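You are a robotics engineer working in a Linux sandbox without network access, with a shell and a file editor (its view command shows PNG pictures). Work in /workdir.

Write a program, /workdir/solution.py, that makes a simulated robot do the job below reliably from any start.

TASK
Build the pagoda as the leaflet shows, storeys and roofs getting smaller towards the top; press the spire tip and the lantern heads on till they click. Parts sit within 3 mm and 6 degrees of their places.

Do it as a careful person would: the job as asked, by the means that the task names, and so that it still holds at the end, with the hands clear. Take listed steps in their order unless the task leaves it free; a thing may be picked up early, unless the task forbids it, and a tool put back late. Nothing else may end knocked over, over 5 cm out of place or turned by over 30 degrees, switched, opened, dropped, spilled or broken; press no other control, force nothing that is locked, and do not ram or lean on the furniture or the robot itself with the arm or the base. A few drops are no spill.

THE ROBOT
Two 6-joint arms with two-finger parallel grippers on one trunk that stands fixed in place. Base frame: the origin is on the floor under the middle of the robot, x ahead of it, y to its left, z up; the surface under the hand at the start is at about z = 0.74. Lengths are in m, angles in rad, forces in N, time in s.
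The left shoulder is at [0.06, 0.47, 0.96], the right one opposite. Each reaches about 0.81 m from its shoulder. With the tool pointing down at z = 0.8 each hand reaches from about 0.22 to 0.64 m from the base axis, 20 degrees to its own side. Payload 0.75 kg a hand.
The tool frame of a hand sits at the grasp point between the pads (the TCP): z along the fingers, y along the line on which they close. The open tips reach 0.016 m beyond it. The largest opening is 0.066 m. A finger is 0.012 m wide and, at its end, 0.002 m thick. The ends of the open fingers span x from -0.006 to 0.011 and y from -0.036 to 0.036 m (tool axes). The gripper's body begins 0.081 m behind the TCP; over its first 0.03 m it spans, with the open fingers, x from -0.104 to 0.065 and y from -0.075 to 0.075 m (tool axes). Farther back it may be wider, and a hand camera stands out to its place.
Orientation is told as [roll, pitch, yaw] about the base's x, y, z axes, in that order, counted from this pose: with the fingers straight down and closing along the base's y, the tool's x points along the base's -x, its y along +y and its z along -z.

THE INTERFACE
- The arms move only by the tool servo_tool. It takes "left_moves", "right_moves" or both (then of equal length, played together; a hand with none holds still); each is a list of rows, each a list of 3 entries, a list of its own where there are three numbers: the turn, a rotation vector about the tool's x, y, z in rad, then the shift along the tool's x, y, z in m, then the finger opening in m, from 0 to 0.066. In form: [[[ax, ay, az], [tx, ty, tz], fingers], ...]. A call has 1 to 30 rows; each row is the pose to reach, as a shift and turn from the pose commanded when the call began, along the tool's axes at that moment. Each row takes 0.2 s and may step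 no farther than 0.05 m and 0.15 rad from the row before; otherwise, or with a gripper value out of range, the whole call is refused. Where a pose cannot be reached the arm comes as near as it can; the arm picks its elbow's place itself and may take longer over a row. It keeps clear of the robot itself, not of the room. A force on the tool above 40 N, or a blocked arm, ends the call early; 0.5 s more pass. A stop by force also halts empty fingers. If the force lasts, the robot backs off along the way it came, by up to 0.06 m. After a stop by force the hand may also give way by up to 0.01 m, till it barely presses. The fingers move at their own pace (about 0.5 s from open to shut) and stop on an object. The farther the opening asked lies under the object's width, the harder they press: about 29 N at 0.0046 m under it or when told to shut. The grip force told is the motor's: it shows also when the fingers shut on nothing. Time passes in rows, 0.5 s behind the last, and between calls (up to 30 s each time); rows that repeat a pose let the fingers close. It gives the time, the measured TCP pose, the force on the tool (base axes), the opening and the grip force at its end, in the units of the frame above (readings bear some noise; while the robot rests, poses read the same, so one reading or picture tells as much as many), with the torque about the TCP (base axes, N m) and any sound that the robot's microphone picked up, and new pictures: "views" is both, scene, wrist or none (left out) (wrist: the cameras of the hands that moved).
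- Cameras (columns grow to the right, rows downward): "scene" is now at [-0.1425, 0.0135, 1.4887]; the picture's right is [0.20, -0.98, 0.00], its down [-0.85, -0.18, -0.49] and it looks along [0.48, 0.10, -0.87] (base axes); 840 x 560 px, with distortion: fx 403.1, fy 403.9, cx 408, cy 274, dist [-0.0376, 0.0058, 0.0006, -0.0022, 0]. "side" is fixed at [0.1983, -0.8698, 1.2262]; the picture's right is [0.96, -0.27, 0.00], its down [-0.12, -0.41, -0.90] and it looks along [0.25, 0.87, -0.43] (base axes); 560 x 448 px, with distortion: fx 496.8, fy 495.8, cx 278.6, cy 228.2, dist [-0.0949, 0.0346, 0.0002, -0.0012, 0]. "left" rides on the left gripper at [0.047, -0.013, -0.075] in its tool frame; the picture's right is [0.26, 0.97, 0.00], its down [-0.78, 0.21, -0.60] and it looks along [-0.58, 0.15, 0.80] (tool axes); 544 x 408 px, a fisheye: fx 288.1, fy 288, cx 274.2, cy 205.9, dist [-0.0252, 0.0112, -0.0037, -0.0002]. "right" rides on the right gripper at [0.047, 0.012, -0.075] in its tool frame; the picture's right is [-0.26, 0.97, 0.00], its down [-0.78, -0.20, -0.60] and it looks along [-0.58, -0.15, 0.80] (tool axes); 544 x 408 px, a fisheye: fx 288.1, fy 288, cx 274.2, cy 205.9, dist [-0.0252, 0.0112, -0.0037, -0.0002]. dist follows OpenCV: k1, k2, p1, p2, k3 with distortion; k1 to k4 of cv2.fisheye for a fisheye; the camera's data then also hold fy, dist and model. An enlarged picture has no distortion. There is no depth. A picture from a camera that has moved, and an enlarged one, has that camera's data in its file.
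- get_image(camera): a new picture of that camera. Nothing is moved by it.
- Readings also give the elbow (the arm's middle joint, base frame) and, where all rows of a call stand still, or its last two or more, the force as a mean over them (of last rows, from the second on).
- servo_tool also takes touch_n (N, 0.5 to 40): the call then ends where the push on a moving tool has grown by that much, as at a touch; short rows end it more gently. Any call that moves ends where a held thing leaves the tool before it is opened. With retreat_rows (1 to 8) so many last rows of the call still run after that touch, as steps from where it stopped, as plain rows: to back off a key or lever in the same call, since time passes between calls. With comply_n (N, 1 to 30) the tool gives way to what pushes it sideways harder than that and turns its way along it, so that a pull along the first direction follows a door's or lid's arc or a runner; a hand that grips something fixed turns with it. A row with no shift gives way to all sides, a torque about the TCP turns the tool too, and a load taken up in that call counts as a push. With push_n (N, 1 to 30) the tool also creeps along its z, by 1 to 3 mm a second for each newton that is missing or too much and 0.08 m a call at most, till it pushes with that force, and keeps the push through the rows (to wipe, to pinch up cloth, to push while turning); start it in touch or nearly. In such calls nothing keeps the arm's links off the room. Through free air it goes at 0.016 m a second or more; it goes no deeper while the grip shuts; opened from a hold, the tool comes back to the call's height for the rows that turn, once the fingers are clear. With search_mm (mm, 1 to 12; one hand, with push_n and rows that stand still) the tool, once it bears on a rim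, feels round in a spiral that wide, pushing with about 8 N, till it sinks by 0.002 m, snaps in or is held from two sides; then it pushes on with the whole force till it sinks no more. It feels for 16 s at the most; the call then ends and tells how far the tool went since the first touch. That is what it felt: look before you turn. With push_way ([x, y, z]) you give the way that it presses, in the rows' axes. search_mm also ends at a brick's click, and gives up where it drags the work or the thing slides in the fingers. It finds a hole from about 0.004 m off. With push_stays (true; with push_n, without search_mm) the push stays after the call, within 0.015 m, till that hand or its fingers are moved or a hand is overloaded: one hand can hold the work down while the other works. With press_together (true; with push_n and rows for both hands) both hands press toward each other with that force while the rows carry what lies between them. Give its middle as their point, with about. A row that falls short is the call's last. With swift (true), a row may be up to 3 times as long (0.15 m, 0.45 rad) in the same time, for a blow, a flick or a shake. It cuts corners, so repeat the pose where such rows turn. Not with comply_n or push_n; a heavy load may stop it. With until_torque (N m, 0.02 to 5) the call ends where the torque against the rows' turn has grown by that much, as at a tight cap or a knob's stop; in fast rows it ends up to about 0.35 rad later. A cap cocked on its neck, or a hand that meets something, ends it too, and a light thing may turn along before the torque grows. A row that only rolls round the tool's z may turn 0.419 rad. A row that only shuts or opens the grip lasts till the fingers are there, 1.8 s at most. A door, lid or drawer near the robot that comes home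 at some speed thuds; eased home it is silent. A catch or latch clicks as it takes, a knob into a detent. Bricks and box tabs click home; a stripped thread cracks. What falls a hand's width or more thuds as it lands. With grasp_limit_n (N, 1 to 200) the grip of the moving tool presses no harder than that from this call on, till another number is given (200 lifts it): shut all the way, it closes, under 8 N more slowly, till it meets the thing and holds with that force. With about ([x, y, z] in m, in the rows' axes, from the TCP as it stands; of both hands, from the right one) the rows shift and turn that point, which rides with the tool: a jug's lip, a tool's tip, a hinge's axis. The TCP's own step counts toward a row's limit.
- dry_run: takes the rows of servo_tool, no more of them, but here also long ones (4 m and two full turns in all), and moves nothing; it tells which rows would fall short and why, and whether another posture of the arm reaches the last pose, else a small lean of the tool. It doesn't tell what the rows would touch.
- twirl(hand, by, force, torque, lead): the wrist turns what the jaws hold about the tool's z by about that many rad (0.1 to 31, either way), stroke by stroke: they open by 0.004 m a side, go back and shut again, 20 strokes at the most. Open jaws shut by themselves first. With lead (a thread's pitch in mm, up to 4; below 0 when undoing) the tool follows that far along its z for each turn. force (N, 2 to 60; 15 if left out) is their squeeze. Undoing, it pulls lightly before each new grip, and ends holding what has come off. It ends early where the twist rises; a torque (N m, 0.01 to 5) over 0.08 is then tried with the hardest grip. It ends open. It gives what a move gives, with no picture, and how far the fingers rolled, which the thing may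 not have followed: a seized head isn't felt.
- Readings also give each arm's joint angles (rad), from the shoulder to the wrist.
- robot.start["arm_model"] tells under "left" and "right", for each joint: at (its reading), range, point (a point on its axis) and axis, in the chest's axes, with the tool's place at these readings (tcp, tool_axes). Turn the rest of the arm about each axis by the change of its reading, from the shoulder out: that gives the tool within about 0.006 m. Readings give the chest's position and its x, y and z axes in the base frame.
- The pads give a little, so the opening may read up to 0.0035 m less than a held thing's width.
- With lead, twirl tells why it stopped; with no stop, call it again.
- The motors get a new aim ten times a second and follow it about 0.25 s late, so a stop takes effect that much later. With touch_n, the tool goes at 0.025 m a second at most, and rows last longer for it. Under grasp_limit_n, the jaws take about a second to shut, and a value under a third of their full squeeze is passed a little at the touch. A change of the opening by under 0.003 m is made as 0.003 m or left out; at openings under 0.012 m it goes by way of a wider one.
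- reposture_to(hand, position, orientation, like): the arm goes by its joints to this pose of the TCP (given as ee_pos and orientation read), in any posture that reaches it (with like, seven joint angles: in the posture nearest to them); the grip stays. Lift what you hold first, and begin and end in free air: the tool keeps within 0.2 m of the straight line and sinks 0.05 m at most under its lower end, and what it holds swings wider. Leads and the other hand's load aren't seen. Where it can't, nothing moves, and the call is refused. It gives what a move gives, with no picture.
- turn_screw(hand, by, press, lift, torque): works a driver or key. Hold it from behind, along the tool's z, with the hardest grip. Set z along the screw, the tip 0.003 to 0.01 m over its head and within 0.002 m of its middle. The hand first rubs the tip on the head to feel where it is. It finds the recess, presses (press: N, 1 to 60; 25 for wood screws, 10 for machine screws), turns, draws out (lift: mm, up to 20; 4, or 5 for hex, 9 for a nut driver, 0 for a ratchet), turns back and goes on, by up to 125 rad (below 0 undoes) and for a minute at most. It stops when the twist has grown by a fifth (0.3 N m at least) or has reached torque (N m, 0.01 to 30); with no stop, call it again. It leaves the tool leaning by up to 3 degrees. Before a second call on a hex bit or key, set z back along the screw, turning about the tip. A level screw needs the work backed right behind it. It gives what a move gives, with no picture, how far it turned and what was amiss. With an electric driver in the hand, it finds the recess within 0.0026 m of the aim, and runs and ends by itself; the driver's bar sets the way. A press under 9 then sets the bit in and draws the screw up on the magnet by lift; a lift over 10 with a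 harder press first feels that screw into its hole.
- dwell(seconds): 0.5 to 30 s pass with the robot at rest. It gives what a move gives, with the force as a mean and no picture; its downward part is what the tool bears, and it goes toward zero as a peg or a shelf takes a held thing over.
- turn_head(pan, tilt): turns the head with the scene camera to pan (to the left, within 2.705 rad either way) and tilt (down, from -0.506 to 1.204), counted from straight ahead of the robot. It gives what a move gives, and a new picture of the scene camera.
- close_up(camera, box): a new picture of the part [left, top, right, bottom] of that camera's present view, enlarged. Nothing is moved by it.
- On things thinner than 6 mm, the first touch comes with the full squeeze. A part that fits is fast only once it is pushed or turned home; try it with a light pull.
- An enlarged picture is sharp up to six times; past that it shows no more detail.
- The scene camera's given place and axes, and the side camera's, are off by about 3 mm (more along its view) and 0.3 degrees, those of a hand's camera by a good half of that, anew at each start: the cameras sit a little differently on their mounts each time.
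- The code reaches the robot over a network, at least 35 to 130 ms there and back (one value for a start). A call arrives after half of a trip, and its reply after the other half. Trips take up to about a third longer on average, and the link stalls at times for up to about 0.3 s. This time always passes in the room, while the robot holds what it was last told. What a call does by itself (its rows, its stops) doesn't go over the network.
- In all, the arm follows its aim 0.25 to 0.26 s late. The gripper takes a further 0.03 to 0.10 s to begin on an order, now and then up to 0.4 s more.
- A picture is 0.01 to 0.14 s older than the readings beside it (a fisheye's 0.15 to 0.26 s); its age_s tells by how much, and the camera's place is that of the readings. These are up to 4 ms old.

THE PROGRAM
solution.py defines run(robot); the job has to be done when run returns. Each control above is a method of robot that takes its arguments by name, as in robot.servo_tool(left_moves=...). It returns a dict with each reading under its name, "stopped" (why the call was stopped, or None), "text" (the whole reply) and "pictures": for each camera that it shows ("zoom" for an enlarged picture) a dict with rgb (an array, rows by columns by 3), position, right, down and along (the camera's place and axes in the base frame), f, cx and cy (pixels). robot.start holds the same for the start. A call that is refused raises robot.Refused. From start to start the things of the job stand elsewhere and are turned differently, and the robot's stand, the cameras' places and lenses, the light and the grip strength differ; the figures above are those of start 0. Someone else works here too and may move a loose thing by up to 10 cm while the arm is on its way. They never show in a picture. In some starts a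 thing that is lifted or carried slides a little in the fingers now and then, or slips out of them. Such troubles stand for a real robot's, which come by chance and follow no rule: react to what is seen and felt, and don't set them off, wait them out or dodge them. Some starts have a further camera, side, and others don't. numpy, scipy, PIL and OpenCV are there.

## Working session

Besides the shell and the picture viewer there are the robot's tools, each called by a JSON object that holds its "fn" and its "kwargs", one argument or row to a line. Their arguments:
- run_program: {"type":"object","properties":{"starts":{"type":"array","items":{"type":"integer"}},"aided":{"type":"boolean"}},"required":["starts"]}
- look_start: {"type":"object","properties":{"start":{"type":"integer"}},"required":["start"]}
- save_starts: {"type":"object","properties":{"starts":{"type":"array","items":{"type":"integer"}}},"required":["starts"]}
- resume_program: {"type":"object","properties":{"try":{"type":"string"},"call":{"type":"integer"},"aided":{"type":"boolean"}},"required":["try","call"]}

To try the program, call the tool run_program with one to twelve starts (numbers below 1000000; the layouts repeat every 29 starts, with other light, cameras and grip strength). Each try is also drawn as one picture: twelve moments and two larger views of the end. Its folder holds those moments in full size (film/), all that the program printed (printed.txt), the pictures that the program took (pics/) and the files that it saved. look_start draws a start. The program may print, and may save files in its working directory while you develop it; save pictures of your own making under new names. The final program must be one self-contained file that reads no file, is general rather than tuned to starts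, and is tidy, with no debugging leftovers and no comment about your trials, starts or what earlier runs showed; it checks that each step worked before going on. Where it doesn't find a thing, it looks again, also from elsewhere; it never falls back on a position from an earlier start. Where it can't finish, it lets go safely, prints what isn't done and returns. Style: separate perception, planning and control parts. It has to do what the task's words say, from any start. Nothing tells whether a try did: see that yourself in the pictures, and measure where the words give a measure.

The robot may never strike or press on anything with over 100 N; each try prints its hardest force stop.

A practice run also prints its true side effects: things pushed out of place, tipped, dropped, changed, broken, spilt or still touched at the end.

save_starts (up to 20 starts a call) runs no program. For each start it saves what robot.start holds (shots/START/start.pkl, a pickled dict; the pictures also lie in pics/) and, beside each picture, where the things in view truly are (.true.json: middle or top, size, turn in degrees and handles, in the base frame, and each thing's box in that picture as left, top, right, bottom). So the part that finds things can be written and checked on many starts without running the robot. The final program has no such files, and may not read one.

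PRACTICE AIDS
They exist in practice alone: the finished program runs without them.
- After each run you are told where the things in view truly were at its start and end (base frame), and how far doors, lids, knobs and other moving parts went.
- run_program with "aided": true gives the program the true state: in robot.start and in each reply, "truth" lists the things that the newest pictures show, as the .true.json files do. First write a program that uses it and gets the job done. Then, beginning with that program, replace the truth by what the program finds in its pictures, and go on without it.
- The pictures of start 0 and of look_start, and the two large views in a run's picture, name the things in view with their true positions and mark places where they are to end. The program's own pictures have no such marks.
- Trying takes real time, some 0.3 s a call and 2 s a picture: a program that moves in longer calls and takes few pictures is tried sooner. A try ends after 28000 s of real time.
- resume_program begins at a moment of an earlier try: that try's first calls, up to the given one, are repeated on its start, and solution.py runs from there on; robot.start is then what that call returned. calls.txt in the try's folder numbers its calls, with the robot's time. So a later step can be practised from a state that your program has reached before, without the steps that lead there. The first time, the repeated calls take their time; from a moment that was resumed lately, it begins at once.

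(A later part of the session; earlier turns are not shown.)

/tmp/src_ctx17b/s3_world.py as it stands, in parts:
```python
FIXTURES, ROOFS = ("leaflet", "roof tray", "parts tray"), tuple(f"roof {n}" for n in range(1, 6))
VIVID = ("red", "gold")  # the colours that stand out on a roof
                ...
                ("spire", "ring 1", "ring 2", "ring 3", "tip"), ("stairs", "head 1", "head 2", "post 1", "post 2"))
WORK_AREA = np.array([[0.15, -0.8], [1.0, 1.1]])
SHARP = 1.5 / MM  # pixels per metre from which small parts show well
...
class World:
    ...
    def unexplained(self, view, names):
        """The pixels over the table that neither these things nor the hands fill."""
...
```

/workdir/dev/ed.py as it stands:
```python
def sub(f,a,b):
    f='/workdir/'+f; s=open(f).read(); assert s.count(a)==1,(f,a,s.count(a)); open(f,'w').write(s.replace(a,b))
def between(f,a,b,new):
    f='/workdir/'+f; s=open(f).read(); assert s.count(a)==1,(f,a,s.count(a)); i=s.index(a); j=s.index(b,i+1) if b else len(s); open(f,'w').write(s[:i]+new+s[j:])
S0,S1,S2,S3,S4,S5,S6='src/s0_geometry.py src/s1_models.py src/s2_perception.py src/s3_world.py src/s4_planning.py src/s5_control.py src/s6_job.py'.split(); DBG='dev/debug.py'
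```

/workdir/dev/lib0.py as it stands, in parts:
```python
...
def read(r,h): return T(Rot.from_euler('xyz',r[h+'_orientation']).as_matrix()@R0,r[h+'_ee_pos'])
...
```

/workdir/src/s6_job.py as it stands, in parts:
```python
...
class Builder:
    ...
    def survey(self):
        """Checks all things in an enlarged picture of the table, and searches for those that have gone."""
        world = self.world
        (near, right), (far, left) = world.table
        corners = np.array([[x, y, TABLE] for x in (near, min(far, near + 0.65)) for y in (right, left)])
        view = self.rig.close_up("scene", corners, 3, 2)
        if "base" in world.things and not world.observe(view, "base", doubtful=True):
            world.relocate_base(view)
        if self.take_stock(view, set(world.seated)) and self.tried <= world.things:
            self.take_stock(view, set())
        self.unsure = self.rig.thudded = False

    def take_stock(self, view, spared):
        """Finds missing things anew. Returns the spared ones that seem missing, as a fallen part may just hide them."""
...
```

```bash
cd /workdir && python - <<'EOF'
exec(open('/workdir/dev/ed.py').read())
sub(S6,'''        if self.take_stock(view, set(world.seated)) and self.tried <= world.things:
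            self.take_stock(view, set())
''','''        unseen = self.take_stock(view, set(world.seated))
        if unseen and (self.tried - world.things).isdisjoint(ROOFS + STOREYS):
            self.take_stock(view, set())
''')
between(S3,'FIXTURES, ROOFS = ','WORK_AREA =','''FIXTURES = ("leaflet", "roof tray", "parts tray")
ROOFS, STOREYS = (tuple(f"{kind} {n}" for n in range(1, 6)) for kind in ("roof", "storey"))
VIVID = ("red", "gold")  # the colours that stand out on a roof
# Things are searched for in this order, each group among what the groups before it leave unexplained.
SEARCH_ORDER = (("base",), ("leaflet",), ("roof tray", "parts tray"), ROOFS, STOREYS,
                ("spire", "ring 1", "ring 2", "ring 3", "tip"), ("stairs", "head 1", "head 2", "post 1", "post 2"))
''')
EOF
sed -n 1,58p src/s0_geometry.py; sed -n '329,$p' src/s3_world.py
```

```text
"""Builds the model pagoda with two arms, guided by the head camera and the hand cameras.

The file has six parts: geometry, models of the kit and the robot, perception, planning, control, the job.
Lengths are in metres, except in the models, which are drawn in millimetres.
"""
import contextlib
import itertools
from collections import Counter
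from dataclasses import dataclass, field

import cv2
import numpy as np
from scipy.spatial import ConvexHull
from scipy.spatial.transform import Rotation

# ======================================================================================================
# Geometry
# ======================================================================================================

MM = 1e-3
DEG = np.pi / 180
UP = np.array([0.0, 0.0, 1.0])
SIDES = ("left", "right")
SHOULDER = {"left": np.array([0.06, 0.47, 0.96]), "right": np.array([0.06, -0.47, 0.96])}
UPPER_ARM, FOREARM, HAND, CRANK = 0.30594, 0.3, 0.1997, 0.1974
JOINT_LOW = np.array([-3.05, -1.815, 0.035, -3.05, -1.83, -3.05])
JOINT_HIGH = np.array([3.05, 1.222, 3.107, 3.05, 2.2, 3.05])
TOOL_DOWN = np.diag([-1.0, 1.0, -1.0, 1.0])
norm = np.linalg.norm


def shift(x=0.0, y=0.0, z=0.0):
    pose = np.eye(4)
    pose[:3, 3] = x, y, z
    return pose


def spin(axis, angle):
    """Rotation about axis 0, 1 or 2; an array of angles gives an array of poses."""
    pose = np.zeros(np.shape(angle) + (4, 4)) + np.eye(4)
    i, j = (axis + 1) % 3, (axis + 2) % 3
    pose[..., i, i] = pose[..., j, j] = np.cos(angle)
    pose[..., j, i], pose[..., i, j] = np.sin(angle), -np.sin(angle)
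    return pose


def invert(pose):
    return np.linalg.inv(pose)


def apply(pose, points):
    return points @ np.swapaxes(pose[..., :3, :3], -1, -2) + pose[..., None, :3, 3]


def spot(pose, point):
    return pose[..., :3, :3] @ point + pose[..., :3, 3]


    def edge_seeds(self, view, kind, rests, free, count):
        """Places on the floor where the picture has unexplained edges like those the kind would have there."""
        to_camera, height = invert(self.pose(view.camera)), self.pose(view.camera)[2, 3] - TABLE
        places, pixels, shown = self.floor_grid(view, 0.002, spot(kind.rests[0], kind.shape.centre)[2])
        width = 1 + int(0.8 * kind.shape.radius * view.focal[0] / height)
        busy = lookup(cv2.blur(norm(view.grain(0), axis=2) * free, (width, width)) * free, pixels)[shown]
        busiest = np.argsort(-busy)[:min(30000, len(busy) // 3)]
        places, pixels = places[shown][busiest], pixels[shown][busiest]
        blocks, scores = places // (0.13 * height) @ [1, 1000], np.zeros(len(places))
        for block in np.unique(blocks):
            members = np.nonzero(blocks == block)[0]
            middle = members[norm(places[members] - places[members].mean(0), axis=1).argmin()]
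            footing = to_camera @ shift(*places[middle], self.floor(places[None, middle])[0])
            for attitude in np.vstack([kind.headings(rest) @ rest for rest in rests]):
                outline = Outline(view, kind.shape, footing @ attitude, [])
                if len(outline) >= 10:
                    moved = outline.pixels + (pixels[members] - pixels[middle])[:, None]
                    support = outline.support(view, moved, 1.2 * MM * outline.scale.mean()) * lookup(free, moved)
                    scores[members] = np.maximum(scores[members], support.mean(1))
        return peaks(places[scores > 0.05], scores[scores > 0.05], 0.75 * kind.shape.radius, count)

    def perches(self, view, kind, like):
        """Where a fallen thing may have its middle: on top of the tower, or on a roof that shows its colour."""
        tower = sorted((name for name in self.seated if kind_of(name).folds == 4), key=lambda n: self.pose(n)[2, 3])
        height = 0.02 + min(kind.shape.centre[2], kind.width / 2)
        found = [spot(self.pose(name), height * UP) for name in tower[-1:] if kind.folds == 4]
        grid = np.array([[x * MM, y * MM, height] for x in range(-48, 49, 3) for y in range(-48, 49, 3)])
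        for name in sorted(self.things.intersection(ROOFS) - set(tower[:-1])) if kind.colours[0] in VIVID else ():
            points = apply(self.pose(name), grid)
            seen = apply(invert(self.pose(view.camera)), points)
            around = seen[:, None] + 0.3 * kind.width * np.array(list(itertools.product((-1, 0, 1), repeat=3)))
            score = lookup(like, view.pixels(around)).mean(1) * view.shows(seen)
            found += peaks(points[score > 0.15], score[score > 0.15], 0.5 * kind.shape.radius, 3)
        return found

    def resting_fits(self, view, kind, seeds, rests, draws):
        """Fits of a kind that rests on the floor at its seeds, as (match, pose, covariance)."""
        shape, to_camera, found = kind.shape, invert(self.pose(view.camera)), []
        for place in seeds:
            footing = self.grounded(kind, shift(*place), np.eye(4))
            screens = self.screens(view, spot(to_camera @ footing, shape.centre), 1.5 * shape.radius)
            tries = []
            for rest in rests:
                cov = kind.looseness(rest, 0.24 * shape.radius / MM)
                for yaw in kind.headings(rest)[:1 if kind is KINDS["leaflet"] else None]:
                    tries += [(score, pose, blur, rest, cov) for score, pose, blur in
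                              guesses(view, shape, to_camera @ footing @ yaw @ rest, cov, screens, 2, draws)]
            for _, pose, blur, rest, cov in sorted(tries, key=lambda entry: -entry[0])[:5]:
                if match := refine(view, shape, pose, pose, cov, screens, blur):
                    found.append((match, self.grounded(kind, invert(to_camera) @ match.pose, rest),
                                  kind.looseness(rest, 8)))
        return found

    def tumbled(self, view, kind, point, pivot=None, loose=True):
        """The best fit of a kind that has its pivot, or else its middle, near a point; None if there is none.

        A loose thing may be tilted any way and rests on something; any other only leans.
        """
        shape, size = kind.shape, kind.shape.radius / MM
        pivot, slide = (shape.centre, 0.16 * size) if pivot is None else (pivot, 1.3)
        place = invert(self.pose(view.camera)) @ shift(*point)
        screens = self.screens(view, place[:3, 3], 1.5 * shape.radius + norm(pivot - shape.centre))
        tries = [guess for attitude in kind.tumbles(180 if loose else 54) for guess in guesses(
            view, shape, place @ attitude @ shift(*-pivot), kind.about_middle(slide, 5), screens, 1,
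            300 if loose else 800)]
        matches = [best_match(view, shape, pose, kind.about_middle(slide / 2, 6), screens, 2)
                   for _, pose, _ in sorted(tries, key=lambda entry: -entry[0])[:16]]
        match = max(filter(None, matches), key=lambda each: each.merit, default=None)
        if match and loose:
            cov = kind.about_middle(1, 2)
            sized = refine(view, shape, match.pose, match.pose, cov + in_depth(shape, match.pose, size / 2), screens, 2)
            return best_match(view, shape, self.settled(view, shape, (sized or match).pose), cov, screens, 2)
        return match

    def settled(self, view, shape, pose):
        """A pose in a camera's axes, slid along the line of sight to where the shape rests on something."""
        ray, slides = spot(pose, shape.centre), np.arange(-0.05, 0.05, 0.001)
        poses = np.array([shift(*slide * ray / norm(ray)) @ pose for slide in slides])
        points = apply(self.pose(view.camera) @ poses, np.vstack([shape.corners, shape.points[::3]]))
        gap = np.min([points[..., 2] - TABLE] + [kind_of(name).shape.distance(apply(invert(self.pose(name)), points))
                                                 for name in self.things], axis=(0, 2))
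        return poses[np.argmin(abs(gap) + 0.1 * abs(slides))]

    def unexplained(self, view, names):
        """The pixels over the table that neither these things nor the hands fill."""
        mask = np.zeros(view.size[::-1], np.float32)

        def fill(points, value):
            points = points[view.shows(points, -view.size.max())]
            if len(points) > 2:
                cv2.fillConvexPoly(mask, cv2.convexHull(view.pixels(points).astype(np.int32)), value)

        places = self.floor_grid(view, 0.01)[0].reshape(-1, 2)
        fill(apply(invert(self.pose(view.camera)), np.c_[places, np.full(len(places), TABLE)]), 1)
        shapes = [(kind_of(name).shape, name) for name in names] + [(self.hands[s], f"{s} hand") for s in SIDES]
        for shape, node in shapes:
            for corners in shape.pieces:
                fill(apply(self.belief.relative(view.camera, node)[0], corners), 0)
        return mask

    def overlaps(self, kind, pose):
        """Whether a thing at this pose would stand inside another. Only slim things fit into the trays' holders."""
        core = apply(pose, kind.shape.centre + 0.7 * (kind.shape.corners - kind.shape.centre))
        core = np.vstack([core, core.mean(0)])
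        for name in self.things:
            local = apply(invert(self.pose(name)), core)
            if not name.endswith("tray"):
                if kind_of(name).shape.distance(local).min() < -(1.5 + 2.5 * kind.wobble * (name == "base")) * MM:
                    return True
            elif "tray" in kind.colours:
                if norm(local[-1, :2]) < 0.2:
                    return True
            elif name == "parts tray":
                if any(norm(local[-1, :2] / MM - [x, y]) < radius + 0.3 * kind.width / MM and kind.width / MM > 2 * bore
                       for x, y, radius, bore, _ in HOLDERS):
                    return True
        return False

    def credit(self, view, kind, pose):
        """How far a find is trusted: less for each mirage, most so at its place; not if tiny in a hand's picture."""
        centre = spot(pose, kind.shape.centre)
        here = [norm(place - centre) < 0.012 for other, place in self.mirages if other is kind]
        if view.camera == "scene":
            return 0.85 ** sum(here) * 0.92 ** min(len(here), 3)
        return 0.85 ** sum(here) * (kind.shape.radius / norm(centre - self.pose(view.camera)[:3, 3]) > 0.06)

    def candidates(self, view, kind, like, free, effort, count):
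        """Places where a picture may show a thing of a kind, as (score, pose, covariance)."""
        shape, rests = kind.shape, kind.rests if effort == 2 else kind.rests[:kind.usual]
        core = shape.centre + 0.7 * (shape.outline(np.array([1.0, 0, 0]))[0] - shape.centre)

        def score(match):
            colour = lookup(like, view.pixels(apply(match.pose, core))[None]).mean()
            return match.merit * min(1.0, 0.3 + 2 * colour) * (match.visible > 0.4)

        seeds = self.colour_seeds(view, kind, like, free, count)
        if shape.radius < 0.03 and (effort or kind is KINDS["post"]):
            seeds += self.edge_seeds(view, kind, rests, free, count // 2)
        found = [(score(match), pose, cov) for match, pose, cov in
                 self.resting_fits(view, kind, seeds, rests, 3000 if effort == 1 else 1000)]
        if effort == 2 and kind.grips is not None:
            middles = [spot(self.grounded(kind, shift(*place), rests[0]), shape.centre) for place in seeds[:2]]
            middles += peaks(np.array([spot(pose, shape.centre) for _, pose, _ in found]),
                             np.array([entry[0] for entry in found]), shape.radius, 3) + self.perches(view, kind, like)
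            for match in filter(None, (self.tumbled(view, kind, middle) for middle in middles)):
                found.append((0.85 * score(match), self.pose(view.camera) @ match.pose, kind.about_middle(3, 4)))
        return found

    def detect_group(self, view, hues, missing, effort):
        """Enters the best fits for the missing things of one group; tells whether there was any."""
        grounds = {"roof tray", "parts tray"}
        if effort == 2:
            grounds |= {"base", *ROOFS} if kind_of(missing[0]).colours[0] in VIVID else {"base"}
        free = self.unexplained(view, self.things - grounds)
        balanced, found, before = hues - self.colour_cast(view, hues, free).astype(np.float32), [], len(self.things)
        for kind in dict.fromkeys(map(kind_of, missing)):
            like = likeness(balanced, view.clipped(), kind.colours, 1.5 if effort else 1.0) * free
            count = (3 if kind.shape.radius > 0.1 else 8 + len(missing)) * (2 if effort else 1)
            found += [(*entry, kind) for entry in self.candidates(view, kind, like, free, effort, count)]
        least = (0.6, 0.55, 0.45)[effort]
        found = [(score * self.credit(view, kind, pose), pose, cov, kind) for score, pose, cov, kind in found]
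        if effort < 2 and kind_of(missing[0]).folds == 4:
            if least < max((entry[0] for entry in found), default=0) <= CLEAR_FIT:
                return self.detect_group(view, hues, missing, 2)
            least = CLEAR_FIT
        for score, pose, cov, kind in sorted(found, key=lambda entry: -entry[0]):
            name = next((name for name in missing if kind_of(name) is kind and name not in self.things), None)
            if name and score > least and not self.overlaps(kind, pose):
                self.enter(view, name, None, pose, cov)
                if score < 0.7 and kind.grips is not None:
                    self.reconsider(view, name)
                least = max(least, 0.7 * score)
        return len(self.things) > before

    def detect(self, view, wanted):
        """Searches a picture for things. Effort 1 takes colours less strictly; effort 2 also tries all attitudes."""
        hues = view.hues()
        for effort, group in itertools.product(range(3), SEARCH_ORDER):
            while missing := [name for name in group if name in wanted and name not in self.things]:
                if not self.detect_group(view, hues, missing, effort):
                    break
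```

```bash
cd /workdir && cat mk.sh && ./mk.sh final && wc -l solution.py && awk 'length>120' solution.py | wc -l && python -c "import solution" && grep -n "debug\|DEBUG\|truth\|open(" solution.py | head -20; diff -r /tmp/src_ctx17b src
```

```text
#!/bin/bash
# mk.sh final | mk.sh [settings]
cd /workdir; cat src/s[0-9]_*.py > solution.py
if [ "$1" != final ]; then cat dev/debug.py >> solution.py; echo "RESUME=None; SKIP=None; STOP_AT=None; MAX_RECOVER=25" >> solution.py; echo "$1" >> solution.py; fi
python -c "import ast;ast.parse(open('/workdir/solution.py').read())"
2513 solution.py
0
diff -r /tmp/src_ctx17b/s3_world.py src/s3_world.py
1c1,2
< FIXTURES, ROOFS = ("leaflet", "roof tray", "parts tray"), tuple(f"roof {n}" for n in range(1, 6))
---
> FIXTURES = ("leaflet", "roof tray", "parts tray")
> ROOFS, STOREYS = (tuple(f"{kind} {n}" for n in range(1, 6)) for kind in ("roof", "storey"))
4c5
< SEARCH_ORDER = (("base",), ("leaflet",), ("roof tray", "parts tray"), ROOFS, tuple(f"storey {n}" for n in range(1, 6)),
---
> SEARCH_ORDER = (("base",), ("leaflet",), ("roof tray", "parts tray"), ROOFS, STOREYS,
diff -r /tmp/src_ctx17b/s6_job.py src/s6_job.py
94c94,95
<         if self.take_stock(view, set(world.seated)) and self.tried <= world.things:
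---
>         unseen = self.take_stock(view, set(world.seated))
>         if unseen and (self.tried - world.things).isdisjoint(ROOFS + STOREYS):
325c326
<         hover, rim, reached = step.depth + 0.02, step.depth - 0.0005, np.inf
---
>         hover, rim, caught = step.depth + 0.02, step.depth - 0.0005, False
336,338c337,338
<             if pivoted > 6 * DEG and reached > rim:
<                 arm.line(raised(arm.tool, 0.005), tool(step.depth + 0.012))
<                 reached = np.inf
---
>             if pivoted > 6 * DEG and not caught:
>                 arm.line(tool(step.depth + 0.012))
343c343
<             if np.isfinite(reached):
---
>             if caught:
350a351
>                 caught |= reached < rim
```

```bash
cd /workdir && cp -r src /tmp/src_ctx18a && cp solution.py /tmp/solution_ctx18a.py && md5sum solution.py && sed -n 1,60p solution.py
```

```text
333541ccd3d65efc8ab1dccc1e06d578  solution.py
"""Builds the model pagoda with two arms, guided by the head camera and the hand cameras.

The file has six parts: geometry, models of the kit and the robot, perception, planning, control, the job.
Lengths are in metres, except in the models, which are drawn in millimetres.
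"""
import contextlib
import itertools
from collections import Counter
from dataclasses import dataclass, field

import cv2
import numpy as np
from scipy.spatial import ConvexHull
from scipy.spatial.transform import Rotation

# ======================================================================================================
# Geometry
# ======================================================================================================

MM = 1e-3
DEG = np.pi / 180
UP = np.array([0.0, 0.0, 1.0])
SIDES = ("left", "right")
SHOULDER = {"left": np.array([0.06, 0.47, 0.96]), "right": np.array([0.06, -0.47, 0.96])}
UPPER_ARM, FOREARM, HAND, CRANK = 0.30594, 0.3, 0.1997, 0.1974
JOINT_LOW = np.array([-3.05, -1.815, 0.035, -3.05, -1.83, -3.05])
JOINT_HIGH = np.array([3.05, 1.222, 3.107, 3.05, 2.2, 3.05])
TOOL_DOWN = np.diag([-1.0, 1.0, -1.0, 1.0])
norm = np.linalg.norm


def shift(x=0.0, y=0.0, z=0.0):
    pose = np.eye(4)
    pose[:3, 3] = x, y, z
    return pose


def spin(axis, angle):
    """Rotation about axis 0, 1 or 2; an array of angles gives an array of poses."""
    pose = np.zeros(np.shape(angle) + (4, 4)) + np.eye(4)
    i, j = (axis + 1) % 3, (axis + 2) % 3
    pose[..., i, i] = pose[..., j, j] = np.cos(angle)
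    pose[..., j, i], pose[..., i, j] = np.sin(angle), -np.sin(angle)
    return pose


def invert(pose):
    return np.linalg.inv(pose)


def apply(pose, points):
    return points @ np.swapaxes(pose[..., :3, :3], -1, -2) + pose[..., None, :3, 3]


def spot(pose, point):
    return pose[..., :3, :3] @ point + pose[..., :3, 3]


def twist(step):
    """The pose for a shift and a rotation vector."""
```

{"fn": "run_program", "kwargs": {
  "starts": [333,337,338,342,343,320,321]
}}

```text
start 333: the program ran to its end; ended at 2282 s after 1300 calls; force stops 0; side effects: none; picture: runs/047_start333/film.png
truly, at the start (base frame, m): pagoda base middle [0.462, 0.19, 0.76], turned -82.0 degrees; stone stairs middle [0.367, 0.001, 0.761], turned 170.0 degrees; first storey middle [0.55, -0.17, 0.758], turned -90.0 degrees; first roof middle [0.552, 0.379, 0.762], turned -95.0 degrees; second storey middle [0.475, 0.0, 0.758], turned -90.0 degrees; second roof middle [0.413, 0.386, 0.762], turned -95.0 degrees; third storey middle [0.475, -0.085, 0.758], turned -90.0 degrees; third roof middle [0.574, 0.523, 0.762], turned -95.0 degrees; fourth storey middle [0.55, 0.0, 0.758], turned -90.0 degrees; fourth roof middle [0.351, 0.542, 0.762], turned -95.0 degrees; fifth storey middle [0.577, -0.071, 0.758], turned 76.0 degrees; fifth roof middle [0.454, 0.562, 0.765], turned -179.0 degrees; spire middle [0.475, -0.175, 0.777], turned -90.0 degrees; spire ring middle [0.544, -0.262, 0.746], turned -44.0 degrees; spire ring middle [0.4, -0.055, 0.752], turned -90.0 degrees; spire ring middle [0.44, -0.24, 0.746], turned 64.0 degrees
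truly, at the end (base frame, m): pagoda base middle [0.461, 0.19, 0.76], turned -82.0 degrees; stone stairs middle [0.431, 0.186, 0.761], turned -82.0 degrees; first storey middle [0.486, 0.194, 0.784], turned -82.0 degrees; first roof middle [0.486, 0.194, 0.804], turned -172.0 degrees; second storey middle [0.486, 0.194, 0.821], turned -172.0 degrees; second roof middle [0.486, 0.194, 0.842], turned -172.0 degrees; third storey middle [0.486, 0.194, 0.859], turned -82.0 degrees; third roof middle [0.486, 0.194, 0.879], turned 98.0 degrees; fourth storey middle [0.486, 0.194, 0.896], turned 98.0 degrees; fourth roof middle [0.487, 0.194, 0.916], turned 98.0 degrees; fifth storey middle [0.486, 0.194, 0.933], turned -172.0 degrees; fifth roof middle [0.486, 0.194, 0.956], turned 98.0 degrees; spire middle [0.486, 0.194, 0.99], turned 178.0 degrees; spire ring middle [0.486, 0.195, 1.005], turned -123.0 degrees; spire ring middle [0.486, 0.194, 0.981], turned -63.0 degrees; spire ring middle [0.486, 0.195, 0.993], turned -4.0 degrees
Trouble: the head 1 leans.
Trouble: the left arm was stopped: stopped in row 6 (left hand): the held thing left the tool; the commanded pose is now the measured one.
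Trouble: the storey 5 isn't as it was.
Trouble: the left hand has met something.
The pagoda is built.

start 337: the program ran to its end; ended at 1762 s after 1095 calls; force stops 0; side effects: none; picture: runs/047_start337/film.png
truly, at the start (base frame, m): pagoda base middle [0.413, 0.111, 0.76], turned -83.0 degrees; stone stairs middle [0.31, -0.076, 0.761], turned 135.0 degrees; first storey middle [0.55, -0.22, 0.758], turned -90.0 degrees; first roof middle [0.582, 0.302, 0.762], turned 165.0 degrees; second storey middle [0.475, -0.05, 0.758], turned -90.0 degrees; second roof middle [0.413, 0.344, 0.762], turned 10.0 degrees; third storey middle [0.475, -0.135, 0.758], turned -90.0 degrees; third roof middle [0.579, 0.446, 0.762], turned -163.0 degrees; fourth storey middle [0.675, -0.156, 0.752], turned 29.0 degrees; fourth roof middle [0.343, 0.458, 0.762], turned -90.0 degrees; fifth storey middle [0.544, -0.12, 0.758], turned -70.0 degrees; fifth roof middle [0.468, 0.596, 0.759], turned 2.0 degrees; spire middle [0.475, -0.225, 0.777], turned -90.0 degrees; spire ring middle [0.4, -0.05, 0.752], turned -90.0 degrees; spire ring middle [0.385, -0.118, 0.752], turned -130.0 degrees; spire ring middle [0.425, -0.219, 0.752], turned -136.0 degrees
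truly, at the end (base frame, m): pagoda base middle [0.413, 0.111, 0.76], turned -84.0 degrees; stone stairs middle [0.383, 0.108, 0.761], turned -83.0 degrees; first storey middle [0.438, 0.114, 0.784], turned 6.0 degrees; first roof middle [0.438, 0.114, 0.804], turned 96.0 degrees; second storey middle [0.438, 0.114, 0.821], turned 97.0 degrees; second roof middle [0.438, 0.115, 0.842], turned 7.0 degrees; third storey middle [0.438, 0.115, 0.859], turned 7.0 degrees; third roof middle [0.437, 0.115, 0.879], turned -84.0 degrees; fourth storey middle [0.437, 0.114, 0.896], turned -174.0 degrees; fourth roof middle [0.437, 0.114, 0.916], turned -84.0 degrees; fifth storey middle [0.437, 0.114, 0.933], turned 97.0 degrees; fifth roof middle [0.437, 0.114, 0.956], turned 7.0 degrees; spire middle [0.437, 0.114, 0.99], turned -126.0 degrees; spire ring middle [0.437, 0.114, 0.981], turned -78.0 degrees; spire ring middle [0.437, 0.113, 0.993], turned 175.0 degrees; spire ring middle [0.437, 0.113, 1.005], turned -140.0 degrees
The pagoda is built.

start 338: the program ran to its end; ended at 1747 s after 1050 calls; force stops 0; side effects: none; picture: runs/047_start338/film.png
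truly, at the start (base frame, m): pagoda base middle [0.444, 0.106, 0.76], turned -96.0 degrees; stone stairs middle [0.354, -0.04, 0.761], turned -45.0 degrees; first storey middle [0.649, -0.201, 0.752], turned -77.0 degrees; first roof middle [0.549, 0.274, 0.762], turned 179.0 degrees; second storey middle [0.475, -0.05, 0.758], turned -90.0 degrees; second roof middle [0.418, 0.308, 0.762], turned -90.0 degrees; third storey middle [0.475, -0.135, 0.758], turned -90.0 degrees; third roof middle [0.562, 0.441, 0.762], turned 91.0 degrees; fourth storey middle [0.637, -0.124, 0.752], turned -93.0 degrees; fourth roof middle [0.344, 0.438, 0.762], turned -8.0 degrees; fifth storey middle [0.563, -0.113, 0.758], turned -65.0 degrees; fifth roof middle [0.453, 0.458, 0.765], turned -90.0 degrees; spire middle [0.475, -0.225, 0.777], turned -90.0 degrees; spire ring middle [0.419, -0.066, 0.752], turned 161.0 degrees; spire ring middle [0.405, -0.131, 0.752], turned 70.0 degrees; spire ring middle [0.43, -0.223, 0.752], turned -177.0 degrees
truly, at the end (base frame, m): pagoda base middle [0.444, 0.106, 0.76], turned -96.0 degrees; stone stairs middle [0.413, 0.11, 0.761], turned -96.0 degrees; first storey middle [0.468, 0.104, 0.784], turned -6.0 degrees; first roof middle [0.468, 0.104, 0.804], turned 174.0 degrees; second storey middle [0.468, 0.104, 0.821], turned 174.0 degrees; second roof middle [0.468, 0.104, 0.842], turned 174.0 degrees; third storey middle [0.468, 0.104, 0.859], turned 84.0 degrees; third roof middle [0.468, 0.104, 0.879], turned 173.0 degrees; fourth storey middle [0.468, 0.104, 0.896], turned 83.0 degrees; fourth roof middle [0.468, 0.103, 0.916], turned -7.0 degrees; fifth storey middle [0.468, 0.103, 0.933], turned 173.0 degrees; fifth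 roof middle [0.468, 0.103, 0.956], turned -7.0 degrees; spire middle [0.467, 0.103, 0.99], turned -168.0 degrees; spire ring middle [0.467, 0.103, 0.993], turned -133.0 degrees; spire ring middle [0.467, 0.103, 0.981], turned 121.0 degrees; spire ring middle [0.467, 0.104, 1.005], turned -66.0 degrees
Trouble: the left arm was stopped: stopped in row 8 (left hand): the held thing left the tool; the commanded pose is now the measured one.
The pagoda is built.

start 342: the program ran to its end; ended at 1463 s after 887 calls; force stops 0; side effects: none; picture: runs/047_start342/film.png
truly, at the start (base frame, m): pagoda base middle [0.384, 0.058, 0.76], turned -85.0 degrees; stone stairs middle [0.302, -0.359, 0.755], turned 179.0 degrees; first storey middle [0.558, -0.208, 0.758], turned -131.0 degrees; first roof middle [0.581, 0.281, 0.762], turned -168.0 degrees; second storey middle [0.475, -0.1, 0.758], turned -90.0 degrees; second roof middle [0.433, 0.258, 0.762], turned -158.0 degrees; third storey middle [0.332, -0.126, 0.758], turned -62.0 degrees; third roof middle [0.67, 0.403, 0.756], turned 174.0 degrees; fourth storey middle [0.653, -0.21, 0.752], turned 7.0 degrees; fourth roof middle [0.329, 0.395, 0.762], turned -83.0 degrees; fifth storey middle [0.574, -0.126, 0.758], turned -5.0 degrees; fifth roof middle [0.487, 0.426, 0.765], turned 161.0 degrees; spire middle [0.475, -0.275, 0.777], turned -90.0 degrees; spire ring middle [0.469, -0.158, 0.752], turned -40.0 degrees; spire ring middle [0.414, -0.16, 0.752], turned -42.0 degrees; spire ring middle [0.365, -0.226, 0.752], turned -144.0 degrees
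truly, at the end (base frame, m): pagoda base middle [0.384, 0.057, 0.76], turned -85.0 degrees; stone stairs middle [0.353, 0.055, 0.761], turned -85.0 degrees; first storey middle [0.408, 0.06, 0.784], turned 5.0 degrees; first roof middle [0.409, 0.06, 0.804], turned -85.0 degrees; second storey middle [0.409, 0.06, 0.821], turned 5.0 degrees; second roof middle [0.409, 0.06, 0.842], turned -85.0 degrees; third storey middle [0.409, 0.06, 0.859], turned -85.0 degrees; third roof middle [0.409, 0.061, 0.879], turned 95.0 degrees; fourth storey middle [0.409, 0.061, 0.896], turned 95.0 degrees; fourth roof middle [0.409, 0.061, 0.916], turned 95.0 degrees; fifth storey middle [0.41, 0.061, 0.933], turned 95.0 degrees; fifth roof middle [0.41, 0.061, 0.956], turned 5.0 degrees; spire middle [0.41, 0.062, 0.99], turned 165.0 degrees; spire ring middle [0.41, 0.062, 1.005], turned -83.0 degrees; spire ring middle [0.41, 0.062, 0.981], turned 51.0 degrees; spire ring middle [0.41, 0.062, 0.993], turned 132.0 degrees
Trouble: the stairs isn't as it was.
The pagoda is built.

start 343: the program ran to its end; ended at 1671 s after 1021 calls; force stops 0; side effects: none; picture: runs/047_start343/film.png
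truly, at the start (base frame, m): pagoda base middle [0.405, 0.164, 0.76], turned -83.0 degrees; stone stairs middle [0.28, 0.0, 0.761], turned -90.0 degrees; first storey middle [0.5, -0.17, 0.758], turned -90.0 degrees; first roof middle [0.516, 0.334, 0.762], turned -176.0 degrees; second storey middle [0.425, 0.0, 0.758], turned -90.0 degrees; second roof middle [0.379, 0.358, 0.762], turned -92.0 degrees; third storey middle [0.425, -0.085, 0.758], turned -90.0 degrees; third roof middle [0.558, 0.5, 0.762], turned 9.0 degrees; fourth storey middle [0.491, -0.018, 0.758], turned 56.0 degrees; fourth roof middle [0.308, 0.51, 0.762], turned -92.0 degrees; fifth storey middle [0.599, -0.12, 0.752], turned -4.0 degrees; fifth roof middle [0.416, 0.592, 0.759], turned -119.0 degrees; spire middle [0.425, -0.175, 0.777], turned -90.0 degrees; spire ring middle [0.398, -0.258, 0.746], turned 136.0 degrees; spire ring middle [0.35, -0.055, 0.752], turned -90.0 degrees; spire ring middle [0.364, -0.106, 0.752], turned -5.0 degrees
truly, at the end (base frame, m): pagoda base middle [0.405, 0.164, 0.76], turned -83.0 degrees; stone stairs middle [0.375, 0.16, 0.761], turned -83.0 degrees; first storey middle [0.43, 0.167, 0.784], turned -83.0 degrees; first roof middle [0.43, 0.167, 0.804], turned -173.0 degrees; second storey middle [0.43, 0.166, 0.821], turned 97.0 degrees; second roof middle [0.43, 0.166, 0.842], turned -83.0 degrees; third storey middle [0.43, 0.166, 0.859], turned 7.0 degrees; third roof middle [0.43, 0.166, 0.879], turned 7.0 degrees; fourth storey middle [0.43, 0.166, 0.896], turned 97.0 degrees; fourth roof middle [0.43, 0.166, 0.916], turned -83.0 degrees; fifth storey middle [0.43, 0.165, 0.933], turned -173.0 degrees; fifth roof middle [0.43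, 0.165, 0.956], turned -173.0 degrees; spire middle [0.43, 0.165, 0.99], turned -118.0 degrees; spire ring middle [0.429, 0.165, 0.993], turned -77.0 degrees; spire ring middle [0.429, 0.165, 1.005], turned -37.0 degrees; spire ring middle [0.43, 0.165, 0.981], turned 42.0 degrees
The pagoda is built.

start 320: the program ran to its end; ended at 2730 s after 1638 calls; force stops 0; side effects: none; picture: runs/047_start320/film.png
truly, at the start (base frame, m): pagoda base middle [0.421, 0.079, 0.76], turned 98.0 degrees; stone stairs middle [0.286, -0.109, 0.761], turned -36.0 degrees; first storey middle [0.599, -0.284, 0.752], turned -102.0 degrees; first roof middle [0.507, 0.262, 0.762], turned -90.0 degrees; second storey middle [0.425, -0.1, 0.758], turned -90.0 degrees; second roof middle [0.368, 0.258, 0.762], turned -90.0 degrees; third storey middle [0.536, -0.363, 0.752], turned 178.0 degrees; third roof middle [0.518, 0.397, 0.762], turned -3.0 degrees; fourth storey middle [0.635, -0.183, 0.752], turned 26.0 degrees; fourth roof middle [0.293, 0.408, 0.762], turned -90.0 degrees; fifth storey middle [0.5, -0.185, 0.758], turned -90.0 degrees; fifth roof middle [0.403, 0.408, 0.765], turned -90.0 degrees; spire middle [0.425, -0.275, 0.777], turned -90.0 degrees; spire ring middle [0.35, -0.1, 0.752], turned -90.0 degrees; spire ring middle [0.361, -0.146, 0.752], turned -141.0 degrees; spire ring middle [0.491, -0.289, 0.752], turned -3.0 degrees
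truly, at the end (base frame, m): pagoda base middle [0.517, 0.076, 0.76], turned 97.0 degrees; stone stairs middle [0.547, 0.08, 0.761], turned 97.0 degrees; first storey middle [0.492, 0.073, 0.784], turned -83.0 degrees; first roof middle [0.492, 0.073, 0.804], turned -173.0 degrees; second storey middle [0.491, 0.073, 0.821], turned -173.0 degrees; second roof middle [0.491, 0.073, 0.842], turned 97.0 degrees; third storey middle [0.491, 0.074, 0.859], turned -173.0 degrees; third roof middle [0.491, 0.074, 0.879], turned -173.0 degrees; fourth storey middle [0.491, 0.074, 0.896], turned -83.0 degrees; fourth roof middle [0.491, 0.074, 0.916], turned 6.0 degrees; fifth storey middle [0.491, 0.074, 0.933], turned -174.0 degrees; fifth roof middle [0.491, 0.074, 0.956], turned 6.0 degrees; spire middle [0.491, 0.074, 0.99], turned 37.0 degrees; spire ring middle [0.491, 0.074, 0.993], turned -63.0 degrees; spire ring middle [0.491, 0.074, 0.981], turned -132.0 degrees; spire ring middle [0.49, 0.074, 1.005], turned 68.0 degrees
Trouble: the base isn't as it was.
Trouble: the head 1 didn't click.
Trouble: the head 1 didn't click.
Trouble: the head 1 didn't click.
Trouble: the head 1 isn't on its seat.
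Trouble: the head 1 leans.
Trouble: the head 1 leans.
Trouble: the head 1 leans.
Trouble: the head 1 leans.
Trouble: the head 1 leans.
Trouble: the left arm was stopped: stopped in row 8 (left hand): the held thing left the tool; the commanded pose is now the measured one.
Not done: head 1.

start 321: the program ran to its end; ended at 1708 s after 1049 calls; force stops 0; side effects: none; picture: runs/047_start321/film.png
truly, at the start (base frame, m): pagoda base middle [0.417, 0.104, 0.76], turned -88.0 degrees; stone stairs middle [0.4, -0.108, 0.761], turned 5.0 degrees; first storey middle [0.55, -0.22, 0.758], turned -90.0 degrees; first roof middle [0.555, 0.327, 0.762], turned -99.0 degrees; second storey middle [0.475, -0.05, 0.758], turned -90.0 degrees; second roof middle [0.407, 0.286, 0.762], turned 95.0 degrees; third storey middle [0.509, -0.132, 0.758], turned 72.0 degrees; third roof middle [0.592, 0.471, 0.762], turned -157.0 degrees; fourth storey middle [0.55, -0.05, 0.758], turned -90.0 degrees; fourth roof middle [0.343, 0.458, 0.762], turned -90.0 degrees; fifth storey middle [0.689, -0.179, 0.752], turned 113.0 degrees; fifth roof middle [0.436, 0.497, 0.765], turned 90.0 degrees; spire middle [0.475, -0.225, 0.777], turned -90.0 degrees; spire ring middle [0.351, -0.1, 0.752], turned 120.0 degrees; spire ring middle [0.407, -0.049, 0.752], turned 92.0 degrees; spire ring middle [0.374, -0.298, 0.746], turned -72.0 degrees
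truly, at the end (base frame, m): pagoda base middle [0.416, 0.103, 0.76], turned -88.0 degrees; stone stairs middle [0.385, 0.103, 0.761], turned -88.0 degrees; first storey middle [0.441, 0.104, 0.784], turned -88.0 degrees; first roof middle [0.442, 0.105, 0.804], turned 2.0 degrees; second storey middle [0.442, 0.105, 0.821], turned 2.0 degrees; second roof middle [0.442, 0.105, 0.842], turned -178.0 degrees; third storey middle [0.442, 0.104, 0.859], turned -88.0 degrees; third roof middle [0.442, 0.104, 0.879], turned -178.0 degrees; fourth storey middle [0.442, 0.105, 0.896], turned 92.0 degrees; fourth roof middle [0.443, 0.104, 0.916], turned -178.0 degrees; fifth storey middle [0.443, 0.104, 0.933], turned -88.0 degrees; fifth roof middle [0.443, 0.104, 0.956], turned -88.0 degrees; spire middle [0.443, 0.104, 0.99], turned -135.0 degrees; spire ring middle [0.443, 0.105, 1.005], turned -168.0 degrees; spire ring middle [0.443, 0.105, 0.993], turned 102.0 degrees; spire ring middle [0.443, 0.104, 0.981], turned -20.0 degrees
The pagoda is built.
```

```bash
cd /workdir && ls runs/047_start320 && ls runs/047_start320/pics | wc -l && head -5 runs/047_start320/calls.txt | cut -c1-300 && grep -n -i "click\|snap\|thud\|left the tool" runs/047_start320/calls.txt | cut -c1-260; for r in 333 337 338 342 343 321; do echo $r $(grep -c -i "snap\|click" runs/047_start$r/calls.txt); done; cat dev/endv.py
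```

```text
calls.txt
film
film.png
pics
printed.txt
solution.py
630
1 0.9 s reposture_to
2 6.4 s servo_tool
3 11.3 s servo_tool
4 12.2 s reposture_to
5 17.6 s servo_tool
333 0
337 0
338 0
342 0
343 0
321 0
# endv.py RUN [RUN...] -> pics/x.png : enlarged last survey around the green base
exec(open('/workdir/dev/common.py').read())
import json
ims=[]
for run in sys.argv[1:]:
    fs=sorted(glob.glob(f'/workdir/runs/{run}/pics/*_zoom.json'),key=lambda f:int(os.path.basename(f).split('_')[0]))
    fs=[f for f in fs if json.load(open(f))['position'][2]>1.4][-6:]
    tiles=[]
    for f in fs:
        d=json.load(open(f)); d['rgb']=cv2.imread(f[:-4]+'png')[:,:,::-1].copy(); tiles.append(d)
    m=mosaic(tiles); im=np.asarray(m['rgb']).clip(0,255).astype(np.uint8)
    g=cv2.GaussianBlur(im.astype(np.float32),(0,0),2)
    green=((g[...,1]>g[...,0]*0.93)&(g[...,1]>g[...,2]*1.35)&(g[...,1]>40)).astype(np.float32)
    s=cv2.GaussianBlur(green,(0,0),50); y,x=np.unravel_index(s.argmax(),s.shape)
    A=np.array([[.55,0,-(x-290)*.55],[0,.55,-(y-580)*.55]])
    c=cv2.warpAffine(im,A,(290,400),flags=cv2.INTER_CUBIC); c=(255*(c/255.)**0.8).astype(np.uint8)
    cv2.putText(c,run,(4,16),0,.55,(255,255,255),1,cv2.LINE_AA); ims.append(c)
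save(ims,min(4,len(ims)))
```

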